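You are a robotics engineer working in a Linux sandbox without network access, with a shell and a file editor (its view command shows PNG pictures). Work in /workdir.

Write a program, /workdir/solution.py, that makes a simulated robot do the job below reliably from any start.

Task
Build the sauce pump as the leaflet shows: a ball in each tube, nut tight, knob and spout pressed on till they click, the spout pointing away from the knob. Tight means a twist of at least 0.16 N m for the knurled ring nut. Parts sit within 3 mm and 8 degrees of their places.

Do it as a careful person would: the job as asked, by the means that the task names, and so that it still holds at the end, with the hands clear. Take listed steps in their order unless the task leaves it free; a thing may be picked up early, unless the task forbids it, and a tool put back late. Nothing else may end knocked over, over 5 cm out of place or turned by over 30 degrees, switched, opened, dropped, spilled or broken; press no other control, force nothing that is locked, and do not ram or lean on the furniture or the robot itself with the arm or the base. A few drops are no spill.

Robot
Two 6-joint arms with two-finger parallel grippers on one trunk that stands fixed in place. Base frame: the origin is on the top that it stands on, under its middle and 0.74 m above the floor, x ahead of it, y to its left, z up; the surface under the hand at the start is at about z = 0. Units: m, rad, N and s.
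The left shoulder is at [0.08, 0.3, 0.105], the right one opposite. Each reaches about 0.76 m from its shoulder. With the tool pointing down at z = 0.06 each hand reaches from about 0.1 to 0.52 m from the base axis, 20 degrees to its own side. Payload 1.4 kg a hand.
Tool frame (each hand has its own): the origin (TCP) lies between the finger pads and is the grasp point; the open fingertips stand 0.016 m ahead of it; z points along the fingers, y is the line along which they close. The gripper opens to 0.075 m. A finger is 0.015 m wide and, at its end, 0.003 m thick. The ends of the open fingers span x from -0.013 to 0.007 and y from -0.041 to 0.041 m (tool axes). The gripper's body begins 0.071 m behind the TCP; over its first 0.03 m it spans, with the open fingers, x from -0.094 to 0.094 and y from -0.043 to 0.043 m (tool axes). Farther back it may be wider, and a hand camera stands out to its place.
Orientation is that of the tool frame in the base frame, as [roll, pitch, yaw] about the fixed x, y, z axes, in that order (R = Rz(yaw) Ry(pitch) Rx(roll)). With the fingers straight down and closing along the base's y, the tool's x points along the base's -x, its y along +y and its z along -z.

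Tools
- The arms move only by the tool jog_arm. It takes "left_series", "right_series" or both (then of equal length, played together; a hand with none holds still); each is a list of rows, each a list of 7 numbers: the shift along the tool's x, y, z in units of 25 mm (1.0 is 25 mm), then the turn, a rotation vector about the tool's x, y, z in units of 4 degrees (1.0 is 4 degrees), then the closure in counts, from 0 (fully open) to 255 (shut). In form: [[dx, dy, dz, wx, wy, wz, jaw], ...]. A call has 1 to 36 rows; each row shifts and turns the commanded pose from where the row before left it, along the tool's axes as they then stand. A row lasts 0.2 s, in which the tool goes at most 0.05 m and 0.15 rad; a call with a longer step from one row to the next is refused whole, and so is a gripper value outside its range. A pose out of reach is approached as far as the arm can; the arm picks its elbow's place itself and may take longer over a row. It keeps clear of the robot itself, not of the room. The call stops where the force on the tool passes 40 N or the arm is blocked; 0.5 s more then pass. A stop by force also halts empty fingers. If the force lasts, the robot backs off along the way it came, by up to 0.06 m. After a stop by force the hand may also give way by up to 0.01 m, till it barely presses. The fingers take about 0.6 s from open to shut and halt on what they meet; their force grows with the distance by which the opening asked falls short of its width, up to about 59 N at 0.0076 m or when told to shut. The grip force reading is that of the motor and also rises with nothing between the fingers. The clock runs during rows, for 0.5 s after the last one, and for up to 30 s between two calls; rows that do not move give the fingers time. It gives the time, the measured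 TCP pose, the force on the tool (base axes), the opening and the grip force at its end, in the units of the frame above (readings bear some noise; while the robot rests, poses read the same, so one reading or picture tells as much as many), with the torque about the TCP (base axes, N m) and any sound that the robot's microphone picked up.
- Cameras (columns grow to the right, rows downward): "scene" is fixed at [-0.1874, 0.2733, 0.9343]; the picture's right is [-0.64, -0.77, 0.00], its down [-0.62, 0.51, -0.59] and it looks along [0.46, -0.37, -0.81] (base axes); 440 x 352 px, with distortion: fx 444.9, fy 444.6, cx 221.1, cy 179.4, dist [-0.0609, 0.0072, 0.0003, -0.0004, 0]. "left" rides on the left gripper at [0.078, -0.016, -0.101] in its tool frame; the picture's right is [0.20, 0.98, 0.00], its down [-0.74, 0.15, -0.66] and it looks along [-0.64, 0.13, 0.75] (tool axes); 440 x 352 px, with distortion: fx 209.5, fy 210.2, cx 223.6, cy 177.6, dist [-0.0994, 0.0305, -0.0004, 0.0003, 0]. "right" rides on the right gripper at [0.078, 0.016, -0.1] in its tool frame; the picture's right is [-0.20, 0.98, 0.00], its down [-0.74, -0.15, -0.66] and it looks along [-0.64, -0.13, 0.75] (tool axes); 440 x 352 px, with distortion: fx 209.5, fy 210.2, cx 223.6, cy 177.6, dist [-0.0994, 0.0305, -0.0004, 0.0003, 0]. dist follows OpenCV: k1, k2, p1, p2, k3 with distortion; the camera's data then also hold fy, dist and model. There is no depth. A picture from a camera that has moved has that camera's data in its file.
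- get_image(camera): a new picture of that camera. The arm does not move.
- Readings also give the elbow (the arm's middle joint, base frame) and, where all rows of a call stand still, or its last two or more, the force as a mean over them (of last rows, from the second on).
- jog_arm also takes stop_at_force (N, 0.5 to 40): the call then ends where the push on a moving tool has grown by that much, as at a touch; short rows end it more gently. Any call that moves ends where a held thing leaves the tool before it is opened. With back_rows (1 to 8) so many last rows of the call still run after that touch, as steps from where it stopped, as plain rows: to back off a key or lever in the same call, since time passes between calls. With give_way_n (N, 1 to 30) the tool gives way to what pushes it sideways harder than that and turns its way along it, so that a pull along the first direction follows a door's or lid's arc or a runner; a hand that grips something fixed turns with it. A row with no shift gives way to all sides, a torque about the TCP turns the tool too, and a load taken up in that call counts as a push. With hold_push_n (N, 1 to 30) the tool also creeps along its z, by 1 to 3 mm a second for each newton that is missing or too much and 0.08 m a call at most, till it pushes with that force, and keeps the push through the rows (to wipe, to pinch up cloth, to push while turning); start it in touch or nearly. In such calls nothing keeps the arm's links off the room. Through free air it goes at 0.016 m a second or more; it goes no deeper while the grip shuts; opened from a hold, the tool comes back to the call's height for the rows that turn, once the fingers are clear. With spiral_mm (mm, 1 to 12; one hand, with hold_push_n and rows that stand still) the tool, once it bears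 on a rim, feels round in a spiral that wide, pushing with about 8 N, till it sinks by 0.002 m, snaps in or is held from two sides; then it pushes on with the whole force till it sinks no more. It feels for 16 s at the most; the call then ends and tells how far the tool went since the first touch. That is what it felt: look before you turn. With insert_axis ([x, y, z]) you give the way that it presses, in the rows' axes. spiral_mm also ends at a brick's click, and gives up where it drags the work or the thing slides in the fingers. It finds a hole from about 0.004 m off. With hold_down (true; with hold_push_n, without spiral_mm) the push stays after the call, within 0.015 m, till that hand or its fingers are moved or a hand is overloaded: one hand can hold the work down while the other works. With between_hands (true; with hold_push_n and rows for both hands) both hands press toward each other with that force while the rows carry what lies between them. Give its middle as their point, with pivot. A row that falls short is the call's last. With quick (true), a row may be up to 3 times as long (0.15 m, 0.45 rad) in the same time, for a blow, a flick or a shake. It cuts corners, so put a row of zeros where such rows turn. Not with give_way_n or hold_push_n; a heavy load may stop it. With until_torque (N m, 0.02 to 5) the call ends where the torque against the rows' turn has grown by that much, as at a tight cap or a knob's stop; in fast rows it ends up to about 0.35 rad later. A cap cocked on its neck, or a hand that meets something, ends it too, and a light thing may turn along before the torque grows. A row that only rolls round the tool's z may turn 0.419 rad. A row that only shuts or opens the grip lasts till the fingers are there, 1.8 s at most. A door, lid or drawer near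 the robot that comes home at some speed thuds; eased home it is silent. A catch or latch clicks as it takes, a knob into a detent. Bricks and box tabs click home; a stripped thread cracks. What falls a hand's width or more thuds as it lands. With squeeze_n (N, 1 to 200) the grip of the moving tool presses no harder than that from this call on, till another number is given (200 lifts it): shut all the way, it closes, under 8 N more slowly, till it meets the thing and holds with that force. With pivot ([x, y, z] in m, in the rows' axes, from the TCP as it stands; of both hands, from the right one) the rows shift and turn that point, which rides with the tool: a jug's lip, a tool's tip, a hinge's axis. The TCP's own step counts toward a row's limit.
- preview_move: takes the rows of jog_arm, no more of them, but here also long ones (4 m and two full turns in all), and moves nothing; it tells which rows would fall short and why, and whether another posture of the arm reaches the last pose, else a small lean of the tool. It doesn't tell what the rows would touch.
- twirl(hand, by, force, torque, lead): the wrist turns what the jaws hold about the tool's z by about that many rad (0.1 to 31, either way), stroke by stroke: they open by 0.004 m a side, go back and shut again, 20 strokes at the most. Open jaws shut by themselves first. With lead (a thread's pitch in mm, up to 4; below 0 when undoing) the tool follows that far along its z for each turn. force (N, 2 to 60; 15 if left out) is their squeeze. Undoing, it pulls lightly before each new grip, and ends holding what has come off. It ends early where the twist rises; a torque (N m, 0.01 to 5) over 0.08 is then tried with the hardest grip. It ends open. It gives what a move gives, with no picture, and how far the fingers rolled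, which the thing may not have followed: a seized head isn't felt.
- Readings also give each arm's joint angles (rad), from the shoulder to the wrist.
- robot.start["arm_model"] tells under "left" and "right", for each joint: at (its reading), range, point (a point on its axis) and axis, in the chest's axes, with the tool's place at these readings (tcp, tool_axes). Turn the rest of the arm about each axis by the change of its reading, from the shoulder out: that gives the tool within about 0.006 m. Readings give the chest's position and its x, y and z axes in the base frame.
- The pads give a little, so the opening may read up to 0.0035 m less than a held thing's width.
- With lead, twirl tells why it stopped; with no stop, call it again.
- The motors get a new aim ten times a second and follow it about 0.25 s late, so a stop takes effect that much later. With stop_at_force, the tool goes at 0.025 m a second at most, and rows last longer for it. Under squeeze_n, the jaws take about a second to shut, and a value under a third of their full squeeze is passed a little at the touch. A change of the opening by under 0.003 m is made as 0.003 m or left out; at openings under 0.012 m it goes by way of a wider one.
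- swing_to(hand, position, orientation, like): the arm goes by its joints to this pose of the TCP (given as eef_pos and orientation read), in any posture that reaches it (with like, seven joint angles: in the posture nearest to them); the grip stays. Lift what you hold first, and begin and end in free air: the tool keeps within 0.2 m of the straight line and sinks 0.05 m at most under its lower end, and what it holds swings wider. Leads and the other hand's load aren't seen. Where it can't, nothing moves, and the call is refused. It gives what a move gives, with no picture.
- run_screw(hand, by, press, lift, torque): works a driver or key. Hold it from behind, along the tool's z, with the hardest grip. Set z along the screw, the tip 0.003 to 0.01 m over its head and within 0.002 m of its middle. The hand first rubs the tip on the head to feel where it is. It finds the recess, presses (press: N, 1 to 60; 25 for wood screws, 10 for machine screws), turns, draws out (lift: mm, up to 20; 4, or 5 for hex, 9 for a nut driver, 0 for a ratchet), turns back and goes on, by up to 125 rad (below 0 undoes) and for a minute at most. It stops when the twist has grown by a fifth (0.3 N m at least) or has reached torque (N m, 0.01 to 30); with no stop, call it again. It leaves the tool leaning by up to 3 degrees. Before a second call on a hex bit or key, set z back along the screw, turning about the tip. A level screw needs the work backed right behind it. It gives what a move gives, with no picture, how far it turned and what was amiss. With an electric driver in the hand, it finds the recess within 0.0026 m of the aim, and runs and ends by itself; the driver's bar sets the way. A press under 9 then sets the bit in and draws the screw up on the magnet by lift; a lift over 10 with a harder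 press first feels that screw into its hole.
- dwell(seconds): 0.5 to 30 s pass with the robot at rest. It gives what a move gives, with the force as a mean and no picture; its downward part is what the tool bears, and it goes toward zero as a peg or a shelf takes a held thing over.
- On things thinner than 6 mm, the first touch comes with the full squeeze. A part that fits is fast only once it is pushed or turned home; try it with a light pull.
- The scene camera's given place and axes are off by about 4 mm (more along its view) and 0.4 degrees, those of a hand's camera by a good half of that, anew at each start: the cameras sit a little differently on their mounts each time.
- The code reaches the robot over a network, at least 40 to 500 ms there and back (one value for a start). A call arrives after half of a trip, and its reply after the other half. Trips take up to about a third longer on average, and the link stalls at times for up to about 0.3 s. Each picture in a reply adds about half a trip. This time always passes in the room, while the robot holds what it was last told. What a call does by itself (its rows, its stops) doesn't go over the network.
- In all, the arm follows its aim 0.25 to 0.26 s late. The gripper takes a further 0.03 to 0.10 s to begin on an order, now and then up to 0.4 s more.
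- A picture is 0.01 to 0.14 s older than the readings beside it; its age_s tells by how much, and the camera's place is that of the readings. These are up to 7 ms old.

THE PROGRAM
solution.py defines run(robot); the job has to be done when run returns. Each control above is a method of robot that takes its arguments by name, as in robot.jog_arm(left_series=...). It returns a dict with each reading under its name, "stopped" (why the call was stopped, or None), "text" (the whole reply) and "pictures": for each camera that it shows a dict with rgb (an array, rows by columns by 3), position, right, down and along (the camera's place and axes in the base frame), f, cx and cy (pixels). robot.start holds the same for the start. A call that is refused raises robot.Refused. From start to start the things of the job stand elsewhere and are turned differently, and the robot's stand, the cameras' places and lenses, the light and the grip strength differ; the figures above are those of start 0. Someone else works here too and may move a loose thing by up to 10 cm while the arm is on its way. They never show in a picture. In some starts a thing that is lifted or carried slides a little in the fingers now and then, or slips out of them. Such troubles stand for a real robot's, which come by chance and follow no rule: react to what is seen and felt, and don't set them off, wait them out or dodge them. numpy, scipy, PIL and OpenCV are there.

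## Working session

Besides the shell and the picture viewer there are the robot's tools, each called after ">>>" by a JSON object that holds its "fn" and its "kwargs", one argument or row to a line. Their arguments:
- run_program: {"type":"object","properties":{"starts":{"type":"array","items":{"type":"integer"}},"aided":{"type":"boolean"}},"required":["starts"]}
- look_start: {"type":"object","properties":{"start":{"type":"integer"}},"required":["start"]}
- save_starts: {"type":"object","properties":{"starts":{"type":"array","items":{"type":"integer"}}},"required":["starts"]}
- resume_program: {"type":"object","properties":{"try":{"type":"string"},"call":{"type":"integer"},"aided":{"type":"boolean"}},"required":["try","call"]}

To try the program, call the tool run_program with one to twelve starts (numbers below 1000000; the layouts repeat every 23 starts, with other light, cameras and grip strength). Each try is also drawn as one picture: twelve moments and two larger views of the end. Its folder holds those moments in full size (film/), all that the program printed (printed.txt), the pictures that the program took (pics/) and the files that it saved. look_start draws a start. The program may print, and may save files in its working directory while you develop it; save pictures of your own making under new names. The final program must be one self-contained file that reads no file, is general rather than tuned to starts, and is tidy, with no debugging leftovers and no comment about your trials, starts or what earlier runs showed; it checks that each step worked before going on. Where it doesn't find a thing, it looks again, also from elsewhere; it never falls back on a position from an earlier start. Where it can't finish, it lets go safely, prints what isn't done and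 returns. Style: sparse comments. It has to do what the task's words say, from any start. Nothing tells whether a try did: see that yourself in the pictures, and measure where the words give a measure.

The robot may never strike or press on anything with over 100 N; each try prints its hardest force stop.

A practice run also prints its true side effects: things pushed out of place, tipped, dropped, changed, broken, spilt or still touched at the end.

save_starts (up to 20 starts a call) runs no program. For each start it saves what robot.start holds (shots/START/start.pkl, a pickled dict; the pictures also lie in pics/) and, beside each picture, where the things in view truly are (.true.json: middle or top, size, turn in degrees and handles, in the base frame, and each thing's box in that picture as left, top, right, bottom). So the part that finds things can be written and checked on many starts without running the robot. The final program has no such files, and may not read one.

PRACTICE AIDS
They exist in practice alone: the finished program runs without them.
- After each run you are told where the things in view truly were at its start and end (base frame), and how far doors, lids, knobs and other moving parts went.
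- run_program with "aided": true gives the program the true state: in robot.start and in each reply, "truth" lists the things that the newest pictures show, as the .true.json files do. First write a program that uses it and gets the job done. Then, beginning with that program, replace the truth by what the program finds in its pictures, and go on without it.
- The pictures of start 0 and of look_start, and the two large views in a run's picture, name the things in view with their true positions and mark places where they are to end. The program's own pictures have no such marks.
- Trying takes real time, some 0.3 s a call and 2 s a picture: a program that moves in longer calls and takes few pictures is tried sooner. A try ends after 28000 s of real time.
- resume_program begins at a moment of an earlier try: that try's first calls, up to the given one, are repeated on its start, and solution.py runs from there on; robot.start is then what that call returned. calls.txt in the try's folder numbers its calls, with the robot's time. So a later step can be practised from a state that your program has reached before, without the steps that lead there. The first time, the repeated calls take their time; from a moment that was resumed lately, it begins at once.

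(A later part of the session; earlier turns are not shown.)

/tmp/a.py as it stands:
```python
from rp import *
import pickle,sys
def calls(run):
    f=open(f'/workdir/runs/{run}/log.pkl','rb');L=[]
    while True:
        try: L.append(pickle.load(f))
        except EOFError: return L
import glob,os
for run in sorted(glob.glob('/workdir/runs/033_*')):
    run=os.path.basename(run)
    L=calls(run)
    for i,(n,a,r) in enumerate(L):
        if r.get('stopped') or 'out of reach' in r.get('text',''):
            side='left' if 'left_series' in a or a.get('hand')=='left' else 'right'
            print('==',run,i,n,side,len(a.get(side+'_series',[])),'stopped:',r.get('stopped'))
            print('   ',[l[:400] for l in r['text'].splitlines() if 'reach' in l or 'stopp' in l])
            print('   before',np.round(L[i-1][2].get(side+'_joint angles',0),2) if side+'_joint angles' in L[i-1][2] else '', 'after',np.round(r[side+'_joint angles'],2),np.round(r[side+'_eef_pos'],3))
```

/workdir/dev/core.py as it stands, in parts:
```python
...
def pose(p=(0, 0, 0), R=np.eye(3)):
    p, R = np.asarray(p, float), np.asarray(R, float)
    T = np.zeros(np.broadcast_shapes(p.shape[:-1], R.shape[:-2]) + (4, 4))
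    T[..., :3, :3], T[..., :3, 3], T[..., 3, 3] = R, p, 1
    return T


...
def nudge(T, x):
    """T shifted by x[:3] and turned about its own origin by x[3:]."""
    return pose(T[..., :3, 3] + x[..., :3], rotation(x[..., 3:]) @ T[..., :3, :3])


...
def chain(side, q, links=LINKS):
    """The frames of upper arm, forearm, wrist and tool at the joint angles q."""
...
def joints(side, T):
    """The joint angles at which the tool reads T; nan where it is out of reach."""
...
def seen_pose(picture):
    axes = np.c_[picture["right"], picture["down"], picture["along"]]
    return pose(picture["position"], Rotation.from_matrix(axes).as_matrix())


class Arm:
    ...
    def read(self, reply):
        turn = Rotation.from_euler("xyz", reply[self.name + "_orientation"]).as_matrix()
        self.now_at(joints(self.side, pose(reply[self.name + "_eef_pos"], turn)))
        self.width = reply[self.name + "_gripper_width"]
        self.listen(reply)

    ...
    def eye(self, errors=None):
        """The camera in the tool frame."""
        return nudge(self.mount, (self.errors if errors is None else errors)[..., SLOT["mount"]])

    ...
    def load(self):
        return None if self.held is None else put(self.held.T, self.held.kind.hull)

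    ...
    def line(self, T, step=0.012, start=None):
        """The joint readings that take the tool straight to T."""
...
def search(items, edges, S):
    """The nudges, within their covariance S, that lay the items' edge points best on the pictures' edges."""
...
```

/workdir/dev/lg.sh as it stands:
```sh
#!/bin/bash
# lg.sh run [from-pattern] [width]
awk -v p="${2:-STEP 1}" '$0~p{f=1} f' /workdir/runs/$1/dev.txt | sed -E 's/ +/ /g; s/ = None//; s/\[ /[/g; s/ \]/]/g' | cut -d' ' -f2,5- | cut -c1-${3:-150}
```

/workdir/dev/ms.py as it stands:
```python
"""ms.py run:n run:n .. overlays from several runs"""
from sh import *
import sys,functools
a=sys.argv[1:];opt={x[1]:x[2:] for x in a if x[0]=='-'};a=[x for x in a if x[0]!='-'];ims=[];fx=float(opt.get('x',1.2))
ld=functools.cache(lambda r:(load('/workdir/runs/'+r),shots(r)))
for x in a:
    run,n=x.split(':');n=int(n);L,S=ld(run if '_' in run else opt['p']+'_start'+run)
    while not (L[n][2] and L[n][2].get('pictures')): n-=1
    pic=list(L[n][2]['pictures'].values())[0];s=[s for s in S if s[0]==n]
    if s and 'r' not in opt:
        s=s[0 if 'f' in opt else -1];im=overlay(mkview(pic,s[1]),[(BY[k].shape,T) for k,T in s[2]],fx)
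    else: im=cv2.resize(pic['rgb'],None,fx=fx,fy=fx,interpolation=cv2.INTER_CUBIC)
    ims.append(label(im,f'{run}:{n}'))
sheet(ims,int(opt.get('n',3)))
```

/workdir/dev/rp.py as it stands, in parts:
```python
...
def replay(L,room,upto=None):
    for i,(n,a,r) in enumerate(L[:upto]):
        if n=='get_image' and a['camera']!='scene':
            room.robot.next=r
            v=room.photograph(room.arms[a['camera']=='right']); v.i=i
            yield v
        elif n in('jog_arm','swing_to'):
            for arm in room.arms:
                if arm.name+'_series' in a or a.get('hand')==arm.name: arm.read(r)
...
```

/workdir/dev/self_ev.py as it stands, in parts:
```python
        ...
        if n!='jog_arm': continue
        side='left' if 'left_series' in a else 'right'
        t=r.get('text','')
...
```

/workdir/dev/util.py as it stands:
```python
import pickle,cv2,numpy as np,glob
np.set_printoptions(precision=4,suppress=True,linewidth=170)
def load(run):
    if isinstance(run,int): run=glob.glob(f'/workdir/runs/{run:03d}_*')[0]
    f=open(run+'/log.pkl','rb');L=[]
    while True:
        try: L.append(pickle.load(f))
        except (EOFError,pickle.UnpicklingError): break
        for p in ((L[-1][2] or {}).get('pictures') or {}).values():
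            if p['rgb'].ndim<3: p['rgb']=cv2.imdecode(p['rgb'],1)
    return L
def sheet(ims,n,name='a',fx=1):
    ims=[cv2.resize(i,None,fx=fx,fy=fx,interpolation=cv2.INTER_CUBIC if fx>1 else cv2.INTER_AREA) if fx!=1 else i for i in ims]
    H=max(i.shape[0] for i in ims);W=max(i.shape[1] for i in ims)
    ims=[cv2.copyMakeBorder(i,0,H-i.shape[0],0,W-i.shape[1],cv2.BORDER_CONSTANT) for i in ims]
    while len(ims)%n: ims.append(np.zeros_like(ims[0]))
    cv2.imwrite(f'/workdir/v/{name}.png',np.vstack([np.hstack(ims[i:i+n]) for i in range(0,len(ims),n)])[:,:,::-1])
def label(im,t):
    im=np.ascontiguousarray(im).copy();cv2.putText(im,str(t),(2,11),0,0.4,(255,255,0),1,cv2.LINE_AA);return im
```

>>> {"fn": "run_program", "kwargs": {
  "starts": [212,213,214,215,216,217,218,219,220,221,222,223],
  "aided": true
}}

```text
start 212: the program ran to its end; ended at 1290 s after 656 calls; force stops 0; side effects: none; picture: runs/034_start212/film.png
truly, at the start (base frame, m): sauce crock middle [0.354, -0.182, 0.055], turned -60.0 degrees; pump body middle [0.248, -0.062, 0.065], turned 158.0 degrees; valve ball middle [0.591, -0.389, 0.007], turned 95.0 degrees; valve ball middle [0.325, -0.5, 0.007], turned 72.0 degrees; pump spring middle [0.187, -0.192, 0.025], turned -61.0 degrees; plunger middle [0.321, 0.018, 0.058], turned -72.0 degrees; pump lid middle [0.413, 0.22, 0.009], turned -171.0 degrees; portion collar middle [0.584, -0.51, 0.007], turned 66.0 degrees; portion collar middle [0.292, -0.325, 0.007], turned 13.0 degrees; knurled ring nut middle [0.247, 0.181, 0.012], turned -52.0 degrees; pump knob middle [0.528, -0.307, 0.016], turned -62.0 degrees; pump spout middle [0.402, -0.625, 0.013], turned -87.0 degrees; parts board middle [0.435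, -0.455, 0.014], turned -85.0 degrees
truly, at the end (base frame, m): sauce crock middle [0.354, -0.182, 0.055], turned -60.0 degrees; pump body middle [0.354, -0.182, 0.073], turned 119.0 degrees; plunger middle [0.368, -0.209, 0.148], turned -120.0 degrees; pump lid middle [0.355, -0.183, 0.119], turned 120.0 degrees; portion collar middle [0.368, -0.209, 0.166], turned 103.0 degrees; portion collar middle [0.368, -0.209, 0.153], turned -30.0 degrees; knurled ring nut middle [0.368, -0.209, 0.134], turned -106.0 degrees; pump knob middle [0.368, -0.209, 0.209], turned -59.0 degrees; pump spout middle [0.322, -0.124, 0.158], turned 119.0 degrees; parts board middle [0.436, -0.454, 0.014], turned -85.0 degrees
cpu 155 calls 656 ['2:plunger has moved', '4:spring has moved', '13:right hand meets something', '13:right arm fell short']

start 213: the program ran to its end; ended at 1496 s after 765 calls; force stops 0; side effects: none; picture: runs/034_start213/film.png
truly, at the start (base frame, m): sauce crock middle [0.141, -0.14, 0.055], turned -28.0 degrees; pump body middle [0.213, -0.024, 0.065], turned -10.0 degrees; pump spring middle [0.537, -0.35, 0.025], turned 178.0 degrees; plunger middle [0.337, 0.028, 0.058], turned -61.0 degrees; pump lid middle [0.405, 0.231, 0.009], turned -61.0 degrees; portion collar middle [0.214, -0.526, 0.007], turned -28.0 degrees; portion collar middle [0.373, -0.289, 0.007], turned -7.0 degrees; knurled ring nut middle [0.142, 0.075, 0.012], turned -138.0 degrees; pump knob middle [0.334, -0.183, 0.016], turned 39.0 degrees; pump spout middle [0.353, -0.448, 0.016], turned -64.0 degrees; parts board middle [0.458, -0.448, 0.014], turned -67.0 degrees; leaflet middle [0.627, -0.126, 0.133], turned -74.0 degrees
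truly, at the end (base frame, m): sauce crock middle [0.142, -0.14, 0.055], turned -28.0 degrees; pump lid middle [0.144, -0.141, 0.119], turned -29.0 degrees; portion collar middle [0.116, -0.126, 0.154], turned 34.0 degrees; portion collar middle [0.117, -0.126, 0.167], turned 56.0 degrees; knurled ring nut middle [0.116, -0.126, 0.135], turned 13.0 degrees; pump knob middle [0.117, -0.125, 0.209], turned 78.0 degrees; pump spout middle [0.202, -0.172, 0.158], turned -29.0 degrees; parts board middle [0.458, -0.448, 0.014], turned -67.0 degrees
cpu 136 calls 765 ['9:right hand meets something', '13:spout is not quite where it was']

start 214: the program ran to its end; ended at 1599 s after 757 calls; force stops 0; side effects: none; picture: runs/034_start214/film.png
truly, at the start (base frame, m): sauce crock middle [0.305, -0.122, 0.055], turned -137.0 degrees; pump body middle [0.187, 0.049, 0.065], turned -167.0 degrees; valve ball middle [0.418, -0.252, 0.007], turned -105.0 degrees; pump spring middle [0.357, -0.5, 0.035], turned 177.0 degrees; plunger middle [0.276, 0.119, 0.058], turned -106.0 degrees; pump lid middle [0.405, 0.232, 0.009], turned -70.0 degrees; portion collar middle [0.168, -0.147, 0.007], turned -99.0 degrees; portion collar middle [0.406, -0.475, 0.012], turned 43.0 degrees; knurled ring nut middle [0.135, 0.129, 0.012], turned 134.0 degrees; pump knob middle [0.46, -0.177, 0.016], turned -92.0 degrees; pump spout middle [0.231, -0.324, 0.013], turned -16.0 degrees; parts board middle [0.342, -0.378, 0.014], turned -98.0 degrees; leaflet middle [0.637, -0.023, 0.133], turned -75.0 degrees
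truly, at the end (base frame, m): sauce crock middle [0.305, -0.122, 0.055], turned -137.0 degrees; pump body middle [0.303, -0.123, 0.073], turned -139.0 degrees; plunger middle [0.326, -0.103, 0.148], turned -140.0 degrees; pump lid middle [0.305, -0.121, 0.119], turned -138.0 degrees; portion collar middle [0.326, -0.103, 0.153], turned -83.0 degrees; knurled ring nut middle [0.327, -0.103, 0.134], turned 71.0 degrees; pump knob middle [0.326, -0.103, 0.209], turned -98.0 degrees; pump spout middle [0.253, -0.166, 0.158], turned -139.0 degrees; parts board middle [0.34, -0.379, 0.014], turned -96.0 degrees
cpu 169 calls 757 []

start 215: the program ran to its end; ended at 1343 s after 669 calls; force stops 0; side effects: none; picture: runs/034_start215/film.png
truly, at the start (base frame, m): sauce crock middle [0.359, -0.099, 0.055], turned -75.0 degrees; pump body middle [0.098, 0.045, 0.065], turned 148.0 degrees; valve ball middle [0.37, -0.479, 0.007], turned 117.0 degrees; pump spring middle [0.31, -0.323, 0.035], turned -93.0 degrees; plunger middle [0.323, 0.118, 0.058], turned -52.0 degrees; pump lid middle [0.354, 0.324, 0.009], turned 27.0 degrees; portion collar middle [0.349, -0.393, 0.017], turned -78.0 degrees; portion collar middle [0.524, -0.355, 0.007], turned 9.0 degrees; knurled ring nut middle [0.298, 0.04, 0.012], turned -151.0 degrees; pump knob middle [0.481, -0.192, 0.016], turned -50.0 degrees; pump spout middle [0.249, -0.309, 0.018], turned -120.0 degrees; parts board middle [0.322, -0.319, 0.014], turned -53.0 degrees; leaflet middle [0.637, -0.023, 0.133], turned -75.0 degrees
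truly, at the end (base frame, m): sauce crock middle [0.359, -0.099, 0.055], turned -75.0 degrees; plunger middle [0.366, -0.13, 0.148], turned -84.0 degrees; pump lid middle [0.36, -0.102, 0.119], turned 105.0 degrees; portion collar middle [0.367, -0.129, 0.153], turned 37.0 degrees; portion collar middle [0.367, -0.129, 0.166], turned 42.0 degrees; knurled ring nut middle [0.366, -0.13, 0.134], turned -151.0 degrees; pump knob middle [0.366, -0.13, 0.209], turned -78.0 degrees; pump spout middle [0.342, -0.036, 0.158], turned 106.0 degrees; parts board middle [0.32, -0.317, 0.014], turned -54.0 degrees
cpu 162 calls 669 ['4:spring has moved', '9:collar has moved', '13:right hand meets something']

start 216: the program ran to its end; ended at 1650 s after 730 calls; force stops 0; side effects: none; picture: runs/034_start216/film.png
truly, at the start (base frame, m): sauce crock middle [0.23, -0.119, 0.055], turned 179.0 degrees; pump body middle [0.212, 0.102, 0.065], turned -42.0 degrees; valve ball middle [0.331, -0.209, 0.007], turned 50.0 degrees; valve ball middle [0.401, -0.096, 0.007], turned -127.0 degrees; plunger middle [0.324, 0.109, 0.058], turned -70.0 degrees; pump lid middle [0.357, 0.253, 0.009], turned -158.0 degrees; portion collar middle [0.382, -0.165, 0.007], turned 112.0 degrees; portion collar middle [0.289, -0.476, 0.007], turned 70.0 degrees; knurled ring nut middle [0.149, 0.007, 0.012], turned -75.0 degrees; pump knob middle [0.498, -0.201, 0.016], turned -57.0 degrees; pump spout middle [0.454, -0.305, 0.03], turned -15.0 degrees; parts board middle [0.437, -0.359, 0.014], turned -68.0 degrees; leaflet middle [0.637, -0.023, 0.133], turned -75.0 degrees
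truly, at the end (base frame, m): sauce crock middle [0.23, -0.12, 0.055], turned 178.0 degrees; pump lid middle [0.229, -0.12, 0.119], turned -3.0 degrees; portion collar middle [0.199, -0.118, 0.166], turned 114.0 degrees; portion collar middle [0.199, -0.118, 0.153], turned 150.0 degrees; knurled ring nut middle [0.199, -0.118, 0.134], turned -109.0 degrees; pump knob middle [0.2, -0.118, 0.209], turned -18.0 degrees; pump spout middle [0.296, -0.124, 0.158], turned -3.0 degrees; parts board middle [0.437, -0.359, 0.014], turned -68.0 degrees
cpu 248 calls 730 ['0:spout is not to be found', '6:lid has moved']

start 217: the program ran to its end; ended at 1415 s after 722 calls; force stops 0; side effects: none; picture: runs/034_start217/film.png
truly, at the start (base frame, m): sauce crock middle [0.358, -0.096, 0.055], turned -60.0 degrees; pump body middle [0.175, 0.101, 0.065], turned -126.0 degrees; valve ball middle [0.369, -0.492, 0.007], turned 60.0 degrees; pump spring middle [0.179, -0.043, 0.025], turned 122.0 degrees; plunger middle [0.366, 0.131, 0.058], turned -51.0 degrees; pump lid middle [0.305, 0.263, 0.009], turned -139.0 degrees; portion collar middle [0.352, -0.366, 0.013], turned -157.0 degrees; portion collar middle [0.222, -0.254, 0.007], turned 101.0 degrees; knurled ring nut middle [0.184, -0.143, 0.012], turned 126.0 degrees; pump knob middle [0.484, -0.195, 0.016], turned -49.0 degrees; pump spout middle [0.385, -0.404, 0.025], turned -166.0 degrees; parts board middle [0.429, -0.355, 0.014], turned -75.0 degrees; leaflet middle [0.637, -0.023, 0.133], turned -75.0 degrees
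truly, at the end (base frame, m): sauce crock middle [0.358, -0.096, 0.055], turned -60.0 degrees; plunger middle [0.372, -0.123, 0.148], turned -72.0 degrees; pump lid middle [0.359, -0.097, 0.119], turned 119.0 degrees; portion collar middle [0.372, -0.123, 0.166], turned -53.0 degrees; portion collar middle [0.372, -0.122, 0.153], turned -142.0 degrees; knurled ring nut middle [0.372, -0.122, 0.134], turned 22.0 degrees; pump knob middle [0.372, -0.123, 0.209], turned -48.0 degrees; pump spout middle [0.327, -0.037, 0.158], turned 119.0 degrees; parts board middle [0.429, -0.355, 0.014], turned -75.0 degrees
cpu 146 calls 722 ['1:body has moved', '3:collar has moved']

start 218: the program ran to its end; ended at 1022 s after 522 calls; force stops 0; side effects: none; picture: runs/034_start218/film.png
truly, at the start (base frame, m): sauce crock middle [0.306, -0.118, 0.055], turned 134.0 degrees; pump body middle [0.135, -0.007, 0.065], turned -31.0 degrees; valve ball middle [0.199, -0.123, 0.007], turned 164.0 degrees; valve ball middle [0.454, -0.286, 0.017], turned -130.0 degrees; pump spring middle [0.372, -0.503, 0.025], turned -125.0 degrees; plunger middle [0.295, 0.098, 0.058], turned -52.0 degrees; pump lid middle [0.297, 0.295, 0.009], turned -152.0 degrees; portion collar middle [0.595, -0.306, 0.007], turned 127.0 degrees; portion collar middle [0.568, -0.455, 0.017], turned -85.0 degrees; knurled ring nut middle [0.204, 0.098, 0.012], turned 25.0 degrees; pump knob middle [0.294, -0.281, 0.016], turned 62.0 degrees; pump spout middle [0.213, -0.366, 0.013], turned -177.0 degrees; parts board middle [0.492, -0.383, 0.014], turned -57.0 degrees; leaflet middle [0.637, -0.03, 0.133], turned -73.0 degrees
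truly, at the end (base frame, m): sauce crock middle [0.306, -0.118, 0.055], turned 134.0 degrees; pump body middle [0.307, -0.12, 0.073], turned -49.0 degrees; plunger middle [0.287, -0.096, 0.148], turned -67.0 degrees; pump lid middle [0.307, -0.119, 0.119], turned -47.0 degrees; portion collar middle [0.287, -0.096, 0.153], turned 180.0 degrees; portion collar middle [0.526, -0.394, 0.017], turned -85.0 degrees; knurled ring nut middle [0.286, -0.096, 0.134], turned -18.0 degrees; pump knob middle [0.294, -0.281, 0.016], turned 62.0 degrees; pump spout middle [0.213, -0.366, 0.013], turned -177.0 degrees; parts board middle [0.492, -0.382, 0.014], turned -58.0 degrees; leaflet middle [0.637, -0.03, 0.133], turned -73.0 degrees
failed second collar
cpu 126 calls 522 ['1:crock has moved', '7:right arm stopped in row 4 (right hand):', '10:collar has moved', '10:x 0 is out of bounds for axis 0 with siz', '10:x 0 is out of bounds for axis 0 with siz', '10:x 0 is out of bounds for axis 0 with siz', '10:x 0 is out of bounds for axis 0 with siz', '10:x 0 is out of bounds for axis 0 with siz']

start 219: the program ran to its end; ended at 1577 s after 787 calls; force stops 0; side effects: none; picture: runs/034_start219/film.png
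truly, at the start (base frame, m): sauce crock middle [0.359, -0.17, 0.055], turned -75.0 degrees; pump body middle [0.29, -0.027, 0.065], turned 29.0 degrees; valve ball middle [0.467, -0.26, 0.007], turned 58.0 degrees; pump spring middle [0.189, -0.147, 0.025], turned -80.0 degrees; plunger middle [0.409, 0.046, 0.058], turned -53.0 degrees; pump lid middle [0.372, 0.235, 0.009], turned -3.0 degrees; portion collar middle [0.234, -0.222, 0.007], turned 6.0 degrees; portion collar middle [0.239, -0.292, 0.007], turned 153.0 degrees; knurled ring nut middle [0.221, 0.044, 0.012], turned -32.0 degrees; pump knob middle [0.524, -0.301, 0.016], turned -75.0 degrees; pump spout middle [0.559, -0.45, 0.013], turned -64.0 degrees; parts board middle [0.429, -0.425, 0.014], turned -75.0 degrees; leaflet middle [0.637, -0.093, 0.133], turned -75.0 degrees
truly, at the end (base frame, m): sauce crock middle [0.359, -0.17, 0.055], turned -75.0 degrees; pump body middle [0.359, -0.168, 0.073], turned 104.0 degrees; plunger middle [0.366, -0.198, 0.148], turned -85.0 degrees; pump lid middle [0.359, -0.17, 0.119], turned 104.0 degrees; portion collar middle [0.366, -0.198, 0.153], turned -85.0 degrees; portion collar middle [0.366, -0.198, 0.166], turned 97.0 degrees; knurled ring nut middle [0.366, -0.198, 0.134], turned -90.0 degrees; pump knob middle [0.366, -0.198, 0.209], turned -57.0 degrees; pump spout middle [0.342, -0.104, 0.158], turned 104.0 degrees; parts board middle [0.416, -0.423, 0.014], turned -75.0 degrees
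cpu 196 calls 787 ['1:body has moved', '10:fingers missed the collar', '10:collar is not quite where it was', '10:right arm fell short', '10:knob has moved']

start 220: the program ran to its end; ended at 1721 s after 823 calls; force stops 0; side effects: none; picture: runs/034_start220/film.png
truly, at the start (base frame, m): sauce crock middle [0.259, -0.068, 0.055], turned 48.0 degrees; pump body middle [0.246, 0.116, 0.065], turned -135.0 degrees; valve ball middle [0.246, -0.431, 0.007], turned 173.0 degrees; valve ball middle [0.481, -0.466, 0.017], turned 49.0 degrees; pump spring middle [0.165, -0.326, 0.025], turned 124.0 degrees; plunger middle [0.335, 0.052, 0.058], turned -67.0 degrees; pump lid middle [0.321, 0.278, 0.009], turned 111.0 degrees; portion collar middle [0.278, -0.392, 0.013], turned -119.0 degrees; portion collar middle [0.332, -0.513, 0.007], turned -47.0 degrees; knurled ring nut middle [0.12, 0.073, 0.012], turned 26.0 degrees; pump knob middle [0.254, -0.263, 0.016], turned -108.0 degrees; pump spout middle [0.381, -0.2, 0.013], turned -41.0 degrees; parts board middle [0.392, -0.4, 0.014], turned -46.0 degrees; leaflet middle [0.637, -0.023, 0.133], turned -75.0 degrees
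truly, at the end (base frame, m): sauce crock middle [0.259, -0.068, 0.055], turned 48.0 degrees; pump lid middle [0.26, -0.068, 0.119], turned -133.0 degrees; portion collar middle [0.279, -0.047, 0.166], turned 67.0 degrees; portion collar middle [0.279, -0.047, 0.153], turned 44.0 degrees; knurled ring nut middle [0.279, -0.047, 0.134], turned -14.0 degrees; pump knob middle [0.279, -0.047, 0.209], turned -117.0 degrees; pump spout middle [0.212, -0.117, 0.158], turned -134.0 degrees; parts board middle [0.392, -0.399, 0.014], turned -46.0 degrees
cpu 219 calls 823 ['13:right arm stopped in row 1 (right hand):']

start 221: the program ran to its end; ended at 1568 s after 701 calls; force stops 0; side effects: none; picture: runs/034_start221/film.png
truly, at the start (base frame, m): sauce crock middle [0.3, -0.13, 0.055], turned 136.0 degrees; pump body middle [0.121, 0.064, 0.065], turned -148.0 degrees; valve ball middle [0.309, -0.252, 0.007], turned -75.0 degrees; valve ball middle [0.413, -0.488, 0.017], turned 72.0 degrees; pump spring middle [0.607, -0.316, 0.025], turned 67.0 degrees; plunger middle [0.305, 0.064, 0.058], turned -39.0 degrees; pump lid middle [0.397, 0.304, 0.009], turned -32.0 degrees; portion collar middle [0.372, -0.529, 0.007], turned 117.0 degrees; portion collar middle [0.173, -0.171, 0.007], turned -41.0 degrees; knurled ring nut middle [0.163, -0.028, 0.012], turned 32.0 degrees; pump knob middle [0.524, -0.23, 0.016], turned -75.0 degrees; pump spout middle [0.322, -0.39, 0.013], turned -9.0 degrees; parts board middle [0.429, -0.355, 0.014], turned -75.0 degrees; leaflet middle [0.637, -0.023, 0.133], turned -75.0 degrees
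truly, at the end (base frame, m): sauce crock middle [0.3, -0.13, 0.055], turned 136.0 degrees; plunger middle [0.321, -0.153, 0.148], turned -57.0 degrees; pump lid middle [0.302, -0.131, 0.119], turned 135.0 degrees; portion collar middle [0.321, -0.153, 0.166], turned -71.0 degrees; portion collar middle [0.321, -0.153, 0.153], turned -142.0 degrees; knurled ring nut middle [0.322, -0.152, 0.134], turned -18.0 degrees; pump knob middle [0.321, -0.153, 0.209], turned -39.0 degrees; pump spout middle [0.254, -0.083, 0.158], turned 135.0 degrees; parts board middle [0.429, -0.355, 0.014], turned -75.0 degrees
cpu 156 calls 701 []

start 222: the program ran to its end; ended at 1764 s after 708 calls; force stops 0; side effects: none; picture: runs/034_start222/film.png
truly, at the start (base frame, m): sauce crock middle [0.177, -0.086, 0.055], turned 47.0 degrees; pump body middle [0.147, 0.106, 0.065], turned -45.0 degrees; valve ball middle [0.356, -0.196, 0.007], turned 119.0 degrees; valve ball middle [0.526, -0.507, 0.007], turned -104.0 degrees; pump spring middle [0.429, -0.273, 0.035], turned 10.0 degrees; plunger middle [0.331, 0.073, 0.058], turned -57.0 degrees; pump lid middle [0.444, 0.325, 0.009], turned 12.0 degrees; portion collar middle [0.576, -0.31, 0.007], turned 70.0 degrees; portion collar middle [0.248, -0.427, 0.007], turned 167.0 degrees; knurled ring nut middle [0.245, 0.061, 0.012], turned -109.0 degrees; pump knob middle [0.524, -0.23, 0.016], turned -75.0 degrees; pump spout middle [0.364, -0.105, 0.011], turned -52.0 degrees; parts board middle [0.471, -0.388, 0.014], turned -65.0 degrees; leaflet middle [0.637, -0.023, 0.133], turned -75.0 degrees
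truly, at the end (base frame, m): sauce crock middle [0.177, -0.086, 0.055], turned 45.0 degrees; plunger middle [0.198, -0.067, 0.148], turned -43.0 degrees; pump lid middle [0.176, -0.086, 0.119], turned -135.0 degrees; portion collar middle [0.198, -0.067, 0.166], turned 134.0 degrees; portion collar middle [0.198, -0.067, 0.153], turned -72.0 degrees; knurled ring nut middle [0.198, -0.066, 0.134], turned -163.0 degrees; pump knob middle [0.198, -0.067, 0.209], turned -16.0 degrees; pump spout middle [0.128, -0.133, 0.158], turned -136.0 degrees; parts board middle [0.471, -0.387, 0.014], turned -65.0 degrees
cpu 168 calls 708 ['3:fingers missed the ball', '6:lid has moved']

start 223: the program ran to its end; ended at 1714 s after 844 calls; force stops 0; side effects: none; picture: runs/034_start223/film.png
truly, at the start (base frame, m): sauce crock middle [0.18, -0.136, 0.055], turned -93.0 degrees; pump body middle [0.261, 0.0, 0.065], turned -68.0 degrees; valve ball middle [0.395, -0.156, 0.007], turned -17.0 degrees; valve ball middle [0.396, -0.392, 0.017], turned -165.0 degrees; pump spring middle [0.227, -0.397, 0.025], turned 118.0 degrees; plunger middle [0.357, 0.025, 0.058], turned -86.0 degrees; pump lid middle [0.383, 0.189, 0.009], turned 32.0 degrees; portion collar middle [0.538, -0.354, 0.007], turned 106.0 degrees; knurled ring nut middle [0.21, 0.127, 0.012], turned 69.0 degrees; pump knob middle [0.314, -0.207, 0.016], turned 76.0 degrees; pump spout middle [0.478, -0.457, 0.015], turned -88.0 degrees; parts board middle [0.411, -0.464, 0.014], turned -71.0 degrees; leaflet middle [0.637, -0.093, 0.133], turned -75.0 degrees
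truly, at the end (base frame, m): sauce crock middle [0.18, -0.136, 0.055], turned -93.0 degrees; pump body middle [0.181, -0.135, 0.073], turned 86.0 degrees; plunger middle [0.179, -0.166, 0.148], turned -92.0 degrees; pump lid middle [0.181, -0.137, 0.119], turned 86.0 degrees; portion collar middle [0.179, -0.166, 0.166], turned 37.0 degrees; portion collar middle [0.179, -0.166, 0.153], turned 155.0 degrees; knurled ring nut middle [0.178, -0.166, 0.134], turned 47.0 degrees; pump knob middle [0.179, -0.166, 0.209], turned 105.0 degrees; pump spout middle [0.185, -0.07, 0.158], turned 86.0 degrees; parts board middle [0.411, -0.464, 0.014], turned -71.0 degrees
cpu 204 calls 844 ['10:e is no room to grip the collar', '10:collar has moved']
```

```bash
cd /workdir; grep -n -A14 "STEP 10" runs/034_start218/dev.txt | cut -c1-200; grep -B9 -m1 "out of bounds" runs/034_start218/dev.txt | cut -c1-220; dev/lg.sh 034_start213 "STEP 8" 200 | grep -v "^[0-9]* look" | head -70
```

```text
494: 512 1004.0 121.9  ==== STEP 10 second collar
495- 512 1004.0 122.5  plan collar seat = (right T[ 1.7 -6.3 18.1]l158y-75 . 0.046 seat 23) T[ 1.7 -6.3 18.1]l158y-75
496- 512 1004.0 122.5  > pick right collar T[ 1.7 -6.3 18.1]l158y-75 . 0.046
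497- 514 1011.0 123.0   look right collar = False  boar+78 coll-3/0.0mm P0
498- 514 1011.0 123.0  !! pick the collar has moved
499- 514 1011.0 123.0  TROUBLE the collar has moved
500- 515 1012.4 123.0  > look_over collar T[ 567.2 -455.1   10.1]l0y-108
501- 517 1014.4 123.3   look right collar = False  boar+87 coll-5/0.1mm P0
502- 517 1014.4 123.3  look_over collar T[ 567.2 -455.1   10.1]l0y-108 = False
503- 517 1014.4 123.3  > locate collar . (. 0.130)
504- 517 1014.4 123.8   best_guess collar . collar (. 0.130) = (0.071 0.503 T[ 534.6 -405.4    8.7]l1y-80 0.150)
505- 517 1014.4 123.8   > look_over collar T[ 534.6 -405.4    8.7]l1y-80
506- 519 1016.9 124.1    look right collar = None  boar+71  P0
507- 519 1016.9 124.6   best_guess collar . collar (. 0.130) = (0.146 0.513 T[ 529.  -394.2    4.6]l4y-79 0.150)
508- 519 1016.9 124.6   > look_over collar T[ 529.  -394.2    4.6]l4y-79
 521 1019.4 125.6   best_guess collar . collar (. 0.130) = (0.200 0.590 T[ 528.9 -394.1    4.4]l3y-135 0.150)
 521 1019.4 125.6   TROUBLE     try: r=f(s,*a,**k)
           ~^^^^^^^^^^
  File "solution.py", line 1837, in plan
    options = [leg(seat)]
               ~~~^^^^^^
  File "solution.py", line 1835, in leg
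    return cost, arm, grasps.T[g], grasps.holds[g], picks[arm][1][g], to, m
                      ~~~~~~~~^^^
IndexError: index 0 is out of bounds for axis 0 with size 0
291 ==== STEP 8 nut tight
291 round_grip nut T[118.7 -128.1 130.8]l0y0 -1.571 = (right . .) T[0.7 -1.8 24.4]l162y-68 13 0.0
296 reach T[119.4 -129.6 155.1]l162y-68 0.002 miss [-0.3 1.2 -0.2] bias [14. -0. -2. -4. 3. 8.]
298 reach T[119.3 -129.8 155.1]l162y-68 0.002 miss [0.7 -0.5 -1.3] bias [14. -0. -2. -4. 3. 8.]
300 set_jaw 0 30 w 46.2
305 stroke right . 0.000 = (False 12)
306 set_jaw 0.068 w 68.3
310 reach T[119.3 -129.9 155.1]l162y-68 0.002 miss [0.2 1.2 -0.3] bias [13. -1. 5. -6. -0. 5.]
312 reach T[119.5 -130.1 154.7]l162y-68 0.002 miss [-0.4 1.3 0.] bias [13. -1. 5. -6. -0. 5.]
315 reach T[119.3 -130. 154.6]l162y-68 0.002 miss [0.1 0.6 -0.4] bias [18. 2. 4. -8. 1. 13.]
317 set_jaw 0 30 w 46.2
326 stroke right . 0.000 = (False 12)
327 set_jaw 0.068 w 68.3
329 reach T[119.5 -130.2 154.5]l162y-68 0.002 miss [0.4 0.2 -0.4] bias [18. 2. 4. -8. 1. 13.]
331 set_jaw 0 30 w 46.2
340 stroke right . 0.000 = (False 12)
341 set_jaw 0.068 w 68.3
343 reach T[119.5 -130.2 153.8]l162y-68 0.002 miss [1. -0.5 -0.8] bias [18. 2. 4. -8. 1. 13.]
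345 set_jaw 0 30 w 46.2
352 stroke right . 0.000 = (False 12)
353 set_jaw 0.068 w 68.0
355 reach T[119.3 -130.2 153.2]l162y-68 0.002 miss [-0.6 1. -0.5] bias [18. 2. 4. -8. 1. 13.]
358 reach T[119.4 -130. 152.6]l162y-68 0.002 miss [0.5 -0.7 0.4] bias [21. 5. 3. -12. 3. 13.]
360 set_jaw 0 30 w 45.9
365 stroke right . 0.000 = (False 12)
366 set_jaw 0.068 w 68.0
368 reach T[119.4 -130.2 152.5]l162y-68 0.002 miss [0.2 -0.5 -1.2] bias [21. 5. 3. -12. 3. 13.]
370 reach T[119. -130.2 151.6]l162y-68 0.002 miss [-0.8 -0. -0.9] bias [21. 5. 3. -12. 3. 13.]
373 reach T[119.2 -130.4 151.5]l162y-68 0.002 miss [0. -0.2 -0.2] bias [22. 2. 9. -14. 2. 13.]
375 set_jaw 0 30 w 45.9
382 stroke right . 0.000 = (False 12)
383 set_jaw 0.068 w 68.0
385 reach T[119.4 -130.4 151.4]l162y-68 0.002 miss [-0.5 0.1 1.4] bias [22. 2. 9. -14. 2. 13.]
387 reach T[119.6 -130.2 151.1]l162y-68 0.002 miss [-0.4 1.1 0.7] bias [22. 2. 9. -14. 2. 13.]
389 reach T[119.5 -130. 151.]l162y-68 0.002 miss [0. 1.2 0.2] bias [22. 2. 9. -14. 2. 13.]
391 set_jaw 0 30 w 45.9
402 stroke right . 0.000 = (False 12)
403 set_jaw 0.068 w 67.7
405 reach T[119.8 -130.1 151.]l162y-68 0.002 miss [0. 0.5 -0.8] bias [22. 2. 9. -14. 2. 13.]
408 reach T[119.7 -129.9 150.3]l162y-68 0.002 miss [0.6 1.1 0.6] bias [22. -1. 15. -19. 3. 17.]
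411 reach T[119.8 -130. 150.3]l162y-68 0.002 miss [0.3 0.9 -0.9] bias [24. 2. 10. -18. 2. 16.]
413 set_jaw 0 30 w 45.9
423 stroke right . 0.000 = (False 12)
424 set_jaw 0.068 w 68.0
426 reach T[120. -129.9 150.2]l162y-68 0.002 miss [0. -0.3 -1.3] bias [24. 2. 10. -18. 2. 16.]
430 reach T[119.4 -129.7 149.3]l162y-68 0.002 miss [0. -0.1 0.4] bias [20. 3. 14. -23. 1. 13.]
432 set_jaw 0 30 w 45.9
441 stroke right . 0.000 = (False 12)
442 set_jaw 0.068 w 68.0
445 reach T[119.5 -129.8 149.3]l162y-68 0.002 miss [-0.2 -0.3 -0.9] bias [24. 2. 11. -21. 2. 19.]
448 reach T[119.4 -129.8 148.6]l162y-68 0.002 miss [-0.3 0.3 -0.7] bias [19. 3. 16. -22. 0. 11.]
451 reach T[119.5 -129.7 148.6]l162y-68 0.002 miss [-0.5 -0.2 -1.1] bias [23. 3. 12. -21. 3. 18.]
453 set_jaw 0 30 w 46.2
455 stroke right . 0.000 = (True 3)
456 set_jaw 0.068 w 68.3
458 reach T[119.5 -129.8 148.6]l162y-68 0.002 miss [0.7 0.9 -0.2] bias [23. 3. 12. -21. 3. 18.]
460 reach T[119.8 -129.8 148.4]l162y-68 0.002 miss [0.2 0.6 -0.7] bias [23. 3. 12. -21. 3. 18.]
462 reach T[119.7 -129.8 148.4]l162y-68 0.002 miss [0.2 0.1 0.2] bias [23. 3. 12. -21. 3. 18.]
464 set_jaw 0 30 w 46.2
477 stroke right . 0.200 = (False 12)
478 set_jaw 0.068 w 68.0
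481 reach T[119.9 -129.8 148.4]l162y-68 0.002 miss [-0.5 0.6 -0.4] bias [27. 4. 15. -24. 4. 21.]
483 reach T[119.8 -129.5 147.8]l162y-68 0.002 miss [0.6 1.3 0.1] bias [27. 4. 15. -24. 4. 21.]
485 reach T[119.8 -129.5 147.8]l162y-68 0.002 miss [-0.1 0.8 -0.] bias [27. 4. 15. -24. 4. 21.]
487 set_jaw 0 30 w 46.2
490 stroke right . 0.000 = (True 4)
491 set_jaw 0.068 w 68.3
494 reach T[120. -129.6 147.7]l162y-68 0.002 miss [-0.6 -0.7 0.4] bias [31. 8. 11. -24. 3. 26.]
496 set_jaw 0 30 w 46.2
500 stroke right . 0.200 = (True 3)
```

```bash
cd /workdir && sed -i "s#/workdir/runs/033_\*#/workdir/runs/034_*#" /tmp/a.py && dev/py /tmp/a.py 2>&1 | cut -c1-260| tail -30
```

```text
== 034_start212 592 jog_arm right 1 stopped: None
    ["right hand out of reach, approached as far as the arm can: row 1 (row 1: the arm can't take that pose from this posture; short by 0.0 m and 0.087 rad)"]
   before [ 1.13 -0.21  0.    2.53  0.36  2.69 -1.92] after [ 1.13 -0.21  0.    2.53  0.36  2.69 -1.92] [ 0.317 -0.148  0.15 ]
== 034_start218 259 jog_arm right 19 stopped: stopped in row 4 (right hand): the held thing left the tool; the commanded pose is now the measured one
    ['stopped in row 4 (right hand): the held thing left the tool; the commanded pose is now the measured one']
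   before  after [ 1.22  0.21  0.    1.65  0.71  1.53 -0.03] [0.198 0.095 0.125]
== 034_start219 570 jog_arm right 1 stopped: None
    ["right hand out of reach, approached as far as the arm can: row 1 (row 1: the arm can't take that pose from this posture; short by 0.0 m and 0.07 rad)"]
   before [-0.36  0.87  0.    0.98  1.04  1.46 -0.62] after [-0.36  0.87  0.    0.98  1.04  1.46 -0.62] [ 0.525 -0.485  0.022]
== 034_start220 654 jog_arm right 13 stopped: stopped in row 1 (right hand): the held thing left the tool; the commanded pose is now the measured one
    ['stopped in row 1 (right hand): the held thing left the tool; the commanded pose is now the measured one']
   before  after [ 0.46  0.25  0.    1.82  0.86  1.53 -0.44] [ 0.369 -0.158  0.052]
```

```bash
cd /workdir && cat > dev/nutlog.py <<'E'
from rp import *
import sys,re,os
for run in sys.argv[1:]:
    txt=open(f'/workdir/runs/{run}/dev.txt').read();m=re.search(r'(\d+) +[\d.]+ +[\d.]+ +==== STEP 8 ',txt);m2=re.search(r'(\d+) +[\d.]+ +[\d.]+ +==== STEP 9 ',txt)
    if not m2: continue
    L=load('/workdir/runs/'+run);out=[];last=None;tot=0;cy=None
    for i in range(int(m[1]),int(m2[1])+1):
        tr={o['name']:o for o in L[i][2].get('truth') or []} if L[i][2].get('pictures') else {}
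        o=tr.get('knurled ring nut')
        if o:
            if last is not None and abs((o['yaw']-last+180)%360-180)>.5:
                d=(o['yaw']-last+180)%360-180;tot+=d;out.append(f"{d:.0f}")
            last=o['yaw'];z=o['foot_top_z']
    st=re.findall(r'stroke \w+ \. ([\d.]+) += \((\w+) (\d+)',txt)
    print(run[4:],' '.join(out),'| total',round(tot),z,''.join(s[1][0]+(s[2] if s[1]=='True' else '') for s in st))
E
dev/py nutlog.py $(cd runs; ls -d 033_* 034_*)
```

```text
start201 -90 -89 -90 -89 -90 -89 -89 -90 -89 -90 -90 -88 -9 | total -1082 [0.122, 0.146] FFFFFFFFFFFFT3T1
start202 -89 -89 -90 -90 -90 -90 -89 -90 -90 -89 -90 -87 -9 | total -1082 [0.122, 0.146] FFFFFFFFFFFFT3T2
start203 -87 -89 -89 -90 -89 -90 -89 -90 -90 -90 -90 -88 -6 | total -1077 [0.122, 0.146] FFFFFFFFFFFT12T1
start204 -90 -90 -90 -89 -89 -90 -89 -89 -90 -90 -90 -88 -7 | total -1081 [0.122, 0.146] FFFFFFFFFFFFT4T1
start205 -90 -90 -89 -90 -90 -89 -90 -89 -90 -89 -90 -87 -10 1 | total -1082 [0.122, 0.146] FFFFFFFFFFFFT7T1
start206 -91 -90 -90 -91 -90 -90 -90 -90 -90 -90 -90 -74 -5 | total -1071 [0.122, 0.146] FFFFFFFFFFFT10T1
start207 -88 -89 -89 -90 -89 -89 -89 -90 -90 -90 -90 -88 -6 | total -1077 [0.122, 0.146] FFFFFFFFFFFT12T1
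start208 -89 -89 -89 -89 -89 -88 -90 -89 -89 -90 -90 -88 -12 | total -1081 [0.122, 0.146] FFFFFFFFFFFFT3T2
start209 -90 -90 -90 -90 -90 -90 -90 -91 -90 -90 -90 -88 -3 | total -1082 [0.122, 0.146] FFFFFFFFFFFFT3T1
start212 -89 -90 -89 -89 -90 -89 -90 -89 -89 -89 -90 -88 -12 | total -1083 [0.122, 0.146] FFFFFFFFFFFFT4T1
start213 -89 -88 -89 -88 -88 -88 -88 -89 -89 -22 -89 -29 -22 | total -958 [0.123, 0.147] FFFFFFFFFT3FT4T3
start214 -88 -89 -88 -86 -89 -91 -89 -89 -90 -90 -90 -89 -15 | total -1083 [0.122, 0.146] FFFFFFFFFFFFT3T4
start215 -90 -90 -89 -89 -90 -89 -89 -89 -89 -89 -88 -89 -13 | total -1083 [0.122, 0.146] FFFFFFFFFFFFT3T3
start216 -89 -90 -89 -89 -89 -89 -90 -89 -89 -90 -89 -88 -14 | total -1084 [0.122, 0.146] FFFFFFFFFFFFT6T1
start217 -90 -89 -90 -90 -90 -89 -90 -90 -89 -90 -89 -88 -7 | total -1081 [0.122, 0.146] FFFFFFFFFFFFT4T1
start218 -90 -89 -89 -90 -89 -89 -90 -89 -89 -89 -90 -88 -11 | total -1082 [0.122, 0.146] FFFFFFFFFFFFT3T1
start219 -89 -89 -90 -90 -89 -90 -89 -90 -90 -89 -90 -89 -8 | total -1082 [0.122, 0.146] FFFFFFFFFFFFT3T2
start220 -90 -89 -90 -89 -89 -89 -89 -89 -89 -89 -89 -88 -12 -2 | total -1083 [0.122, 0.146] FFFFFFFFFFFFT3T1
start221 -89 -90 -89 -90 -90 -90 -89 -90 -90 -90 -90 -88 -7 | total -1082 [0.122, 0.146] FFFFFFFFFFFFT3T1
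start222 -90 -90 -90 -90 -90 -90 -90 -91 -90 -91 -91 -88 1 -4 | total -1084 [0.122, 0.146] FFFFFFFFFFFFFT3T1
start223 -91 -89 -90 -89 -90 -90 -89 -90 -89 -90 -90 -88 -5 | total -1080 [0.122, 0.146] FFFFFFFFFFFT12T1
```

```bash
cd /workdir && dev/py ms.py -p034 218:514 218:517 218:519 218:521 -x1.6 -n2 -r
```

```text
(no output)
```

```bash
cd /workdir && cat > dev/nutraw.py <<'E'
from rp import *
import sys,re,os
def J(r,side): return joints(1. if side=='left' else -1.,pose(r[side+'_eef_pos'],Rotation.from_euler('xyz',r[side+'_orientation']).as_matrix()))
for run in sys.argv[1:]:
    txt=open(f'/workdir/runs/{run}/dev.txt').read();a=int(re.search(r'(\d+) +[\d.]+ +[\d.]+ +==== STEP 8 ',txt)[1]);b=int(re.search(r'(\d+) +[\d.]+ +[\d.]+ +==== STEP 9 ',txt)[1])
    L=load('/workdir/runs/'+run);T={};line=[];print(run)
    for i,(n,k,r) in enumerate(L[:b]):
        if n=='swing_to': T[k['hand']]=pose(k['position'],Rotation.from_euler('xyz',k['orientation']).as_matrix())
        if n!='jog_arm': continue
        s='left' if 'left_series' in k else 'right';sd=1. if s=='left' else -1.
        rows=np.array(k[s+'_series'])
        for row in rows: T[s]=T[s]@nudge(np.eye(4),row[:6]*np.repeat([.025,np.radians(4)],3))
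        if r['stopped']: T[s]=chain(sd,J(r,s))[3]
        if i<a: continue
        lag=joints(sd,T[s])-J(r,s)
        if rows[-1,6]==255: line.append(f"{-sd*lag[5]*1000:.0f}/{r[s+'_wrist_torque'][2]*100:.0f}")
        elif line: print('  ',' '.join(line));line=[]
E
dev/py nutraw.py 034_start213 034_start214 034_start222 033_start205
```

```text
034_start213
   5/-1 21/8 14/1 19/3 22/9 2/-3
   12/1 25/5 22/8 28/8 27/7 26/7 24/8 26/5 27/7 14/0
   12/-1 26/10 33/6 27/11 28/10 26/7 23/17 19/9 22/7 11/-5
   8/-1 29/12 26/8 19/10 21/10 19/9 17/5 14/0
   13/-2 20/10 23/14 17/5 28/6 11/-15
   10/-2 28/6 23/9 27/11 33/12 21/13 32/11 10/-2
   16/-1 30/13 34/10 32/5 36/11 31/10 27/11 25/7 27/10 25/10 32/9 15/-5
   14/1 27/13 34/10 31/11 33/5 31/7 36/10 29/10 23/10 29/6 17/1
   21/0 31/9 29/13 30/7 22/3 32/11 32/13 32/12 36/13 15/-3
   16/-4 45/10 20/-2
   12/2 33/9 37/8 38/11 38/8 28/13 33/11 34/17 35/4 30/14 36/6 34/6 34/11 16/1
   20/-3 35/5 44/8 18/-3
   25/-5 41/10 37/9 48/7 19/0
034_start214
   -9/0 0/8 1/10 4/4 5/8 -14/4
   -4/-2 8/6 1/10 5/8 4/12 -6/-6
   -6/-1 6/9 8/11 5/14 15/9 -9/1
   -6/6 6/9 3/7 7/10 5/8 -12/0
   -7/3 10/9 8/8 10/11 8/11 -11/-2
   -1/-1 6/9 10/11 7/4 10/10 -10/1
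   -5/3 11/8 8/7 9/8 10/15 -9/1
   -9/-3 8/9 9/7 10/10 12/10 -6/2
   -7/0 3/10 0/12 7/11 9/3 -11/-1
   -10/1 3/9 6/7 3/12 5/3 -12/2
   -6/-2 -1/5 2/6 4/12 6/6 -14/-2
   -9/6 -1/10 1/12 4/5 25/29 -8/-3
   -10/-3 52/59 -9/-2
   -14/1 1/6 56/53 -3/5
034_start222
   -6/0 8/13 6/9 2/10 8/10 -11/-8
   -11/-1 4/6 3/6 7/9 6/7 -12/-6
   -8/-1 8/10 6/7 8/8 4/9 -14/-1
   -8/-2 12/8 6/6 5/8 6/13 -9/-5
   -8/2 7/11 1/5 1/13 4/8 -12/1
   -6/-6 4/10 10/9 12/13 4/9 -12/2
   -1/2 3/12 2/8 8/11 8/12 -12/-4
   -4/2 5/12 3/6 5/6 6/13 -12/-4
   -6/2 4/6 8/10 6/7 6/11 -14/2
   -4/1 8/12 1/11 6/10 7/11 -16/0
   -5/5 2/9 8/11 3/9 5/8 -15/1
   -14/-6 -0/8 2/10 5/18 30/37 -12/4
   -12/1 39/41 16/22 40/50 -4/-7 -25/-14
   -15/-1 43/47 -12/-6
   -10/-4 61/67 -12/1
033_start205
   -5/3 13/10 11/9 10/14 8/11 -10/1
   -5/-8 10/15 12/4 19/10 14/13 -9/-2
   1/1 8/7 13/11 8/11 9/7 -5/-3
   -2/-2 10/12 6/10 15/8 11/11 -7/-3
   -5/2 8/12 11/8 10/13 8/0 -6/1
   -6/4 15/13 9/12 10/11 10/10 -5/-3
   -4/-1 11/13 10/9 9/11 8/10 -10/-2
   -1/0 9/13 9/12 13/4 12/11 -7/-5
   -7/-2 12/4 6/10 9/12 12/11 -5/0
   -7/2 11/10 7/6 5/14 10/9 -8/2
   -3/-3 4/9 12/2 9/12 13/11 -7/1
   -7/-1 11/8 8/8 11/12 30/32 -7/-1
   -7/3 42/41 15/25 44/44 0/3
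   -2/-4 64/69 1/6
```

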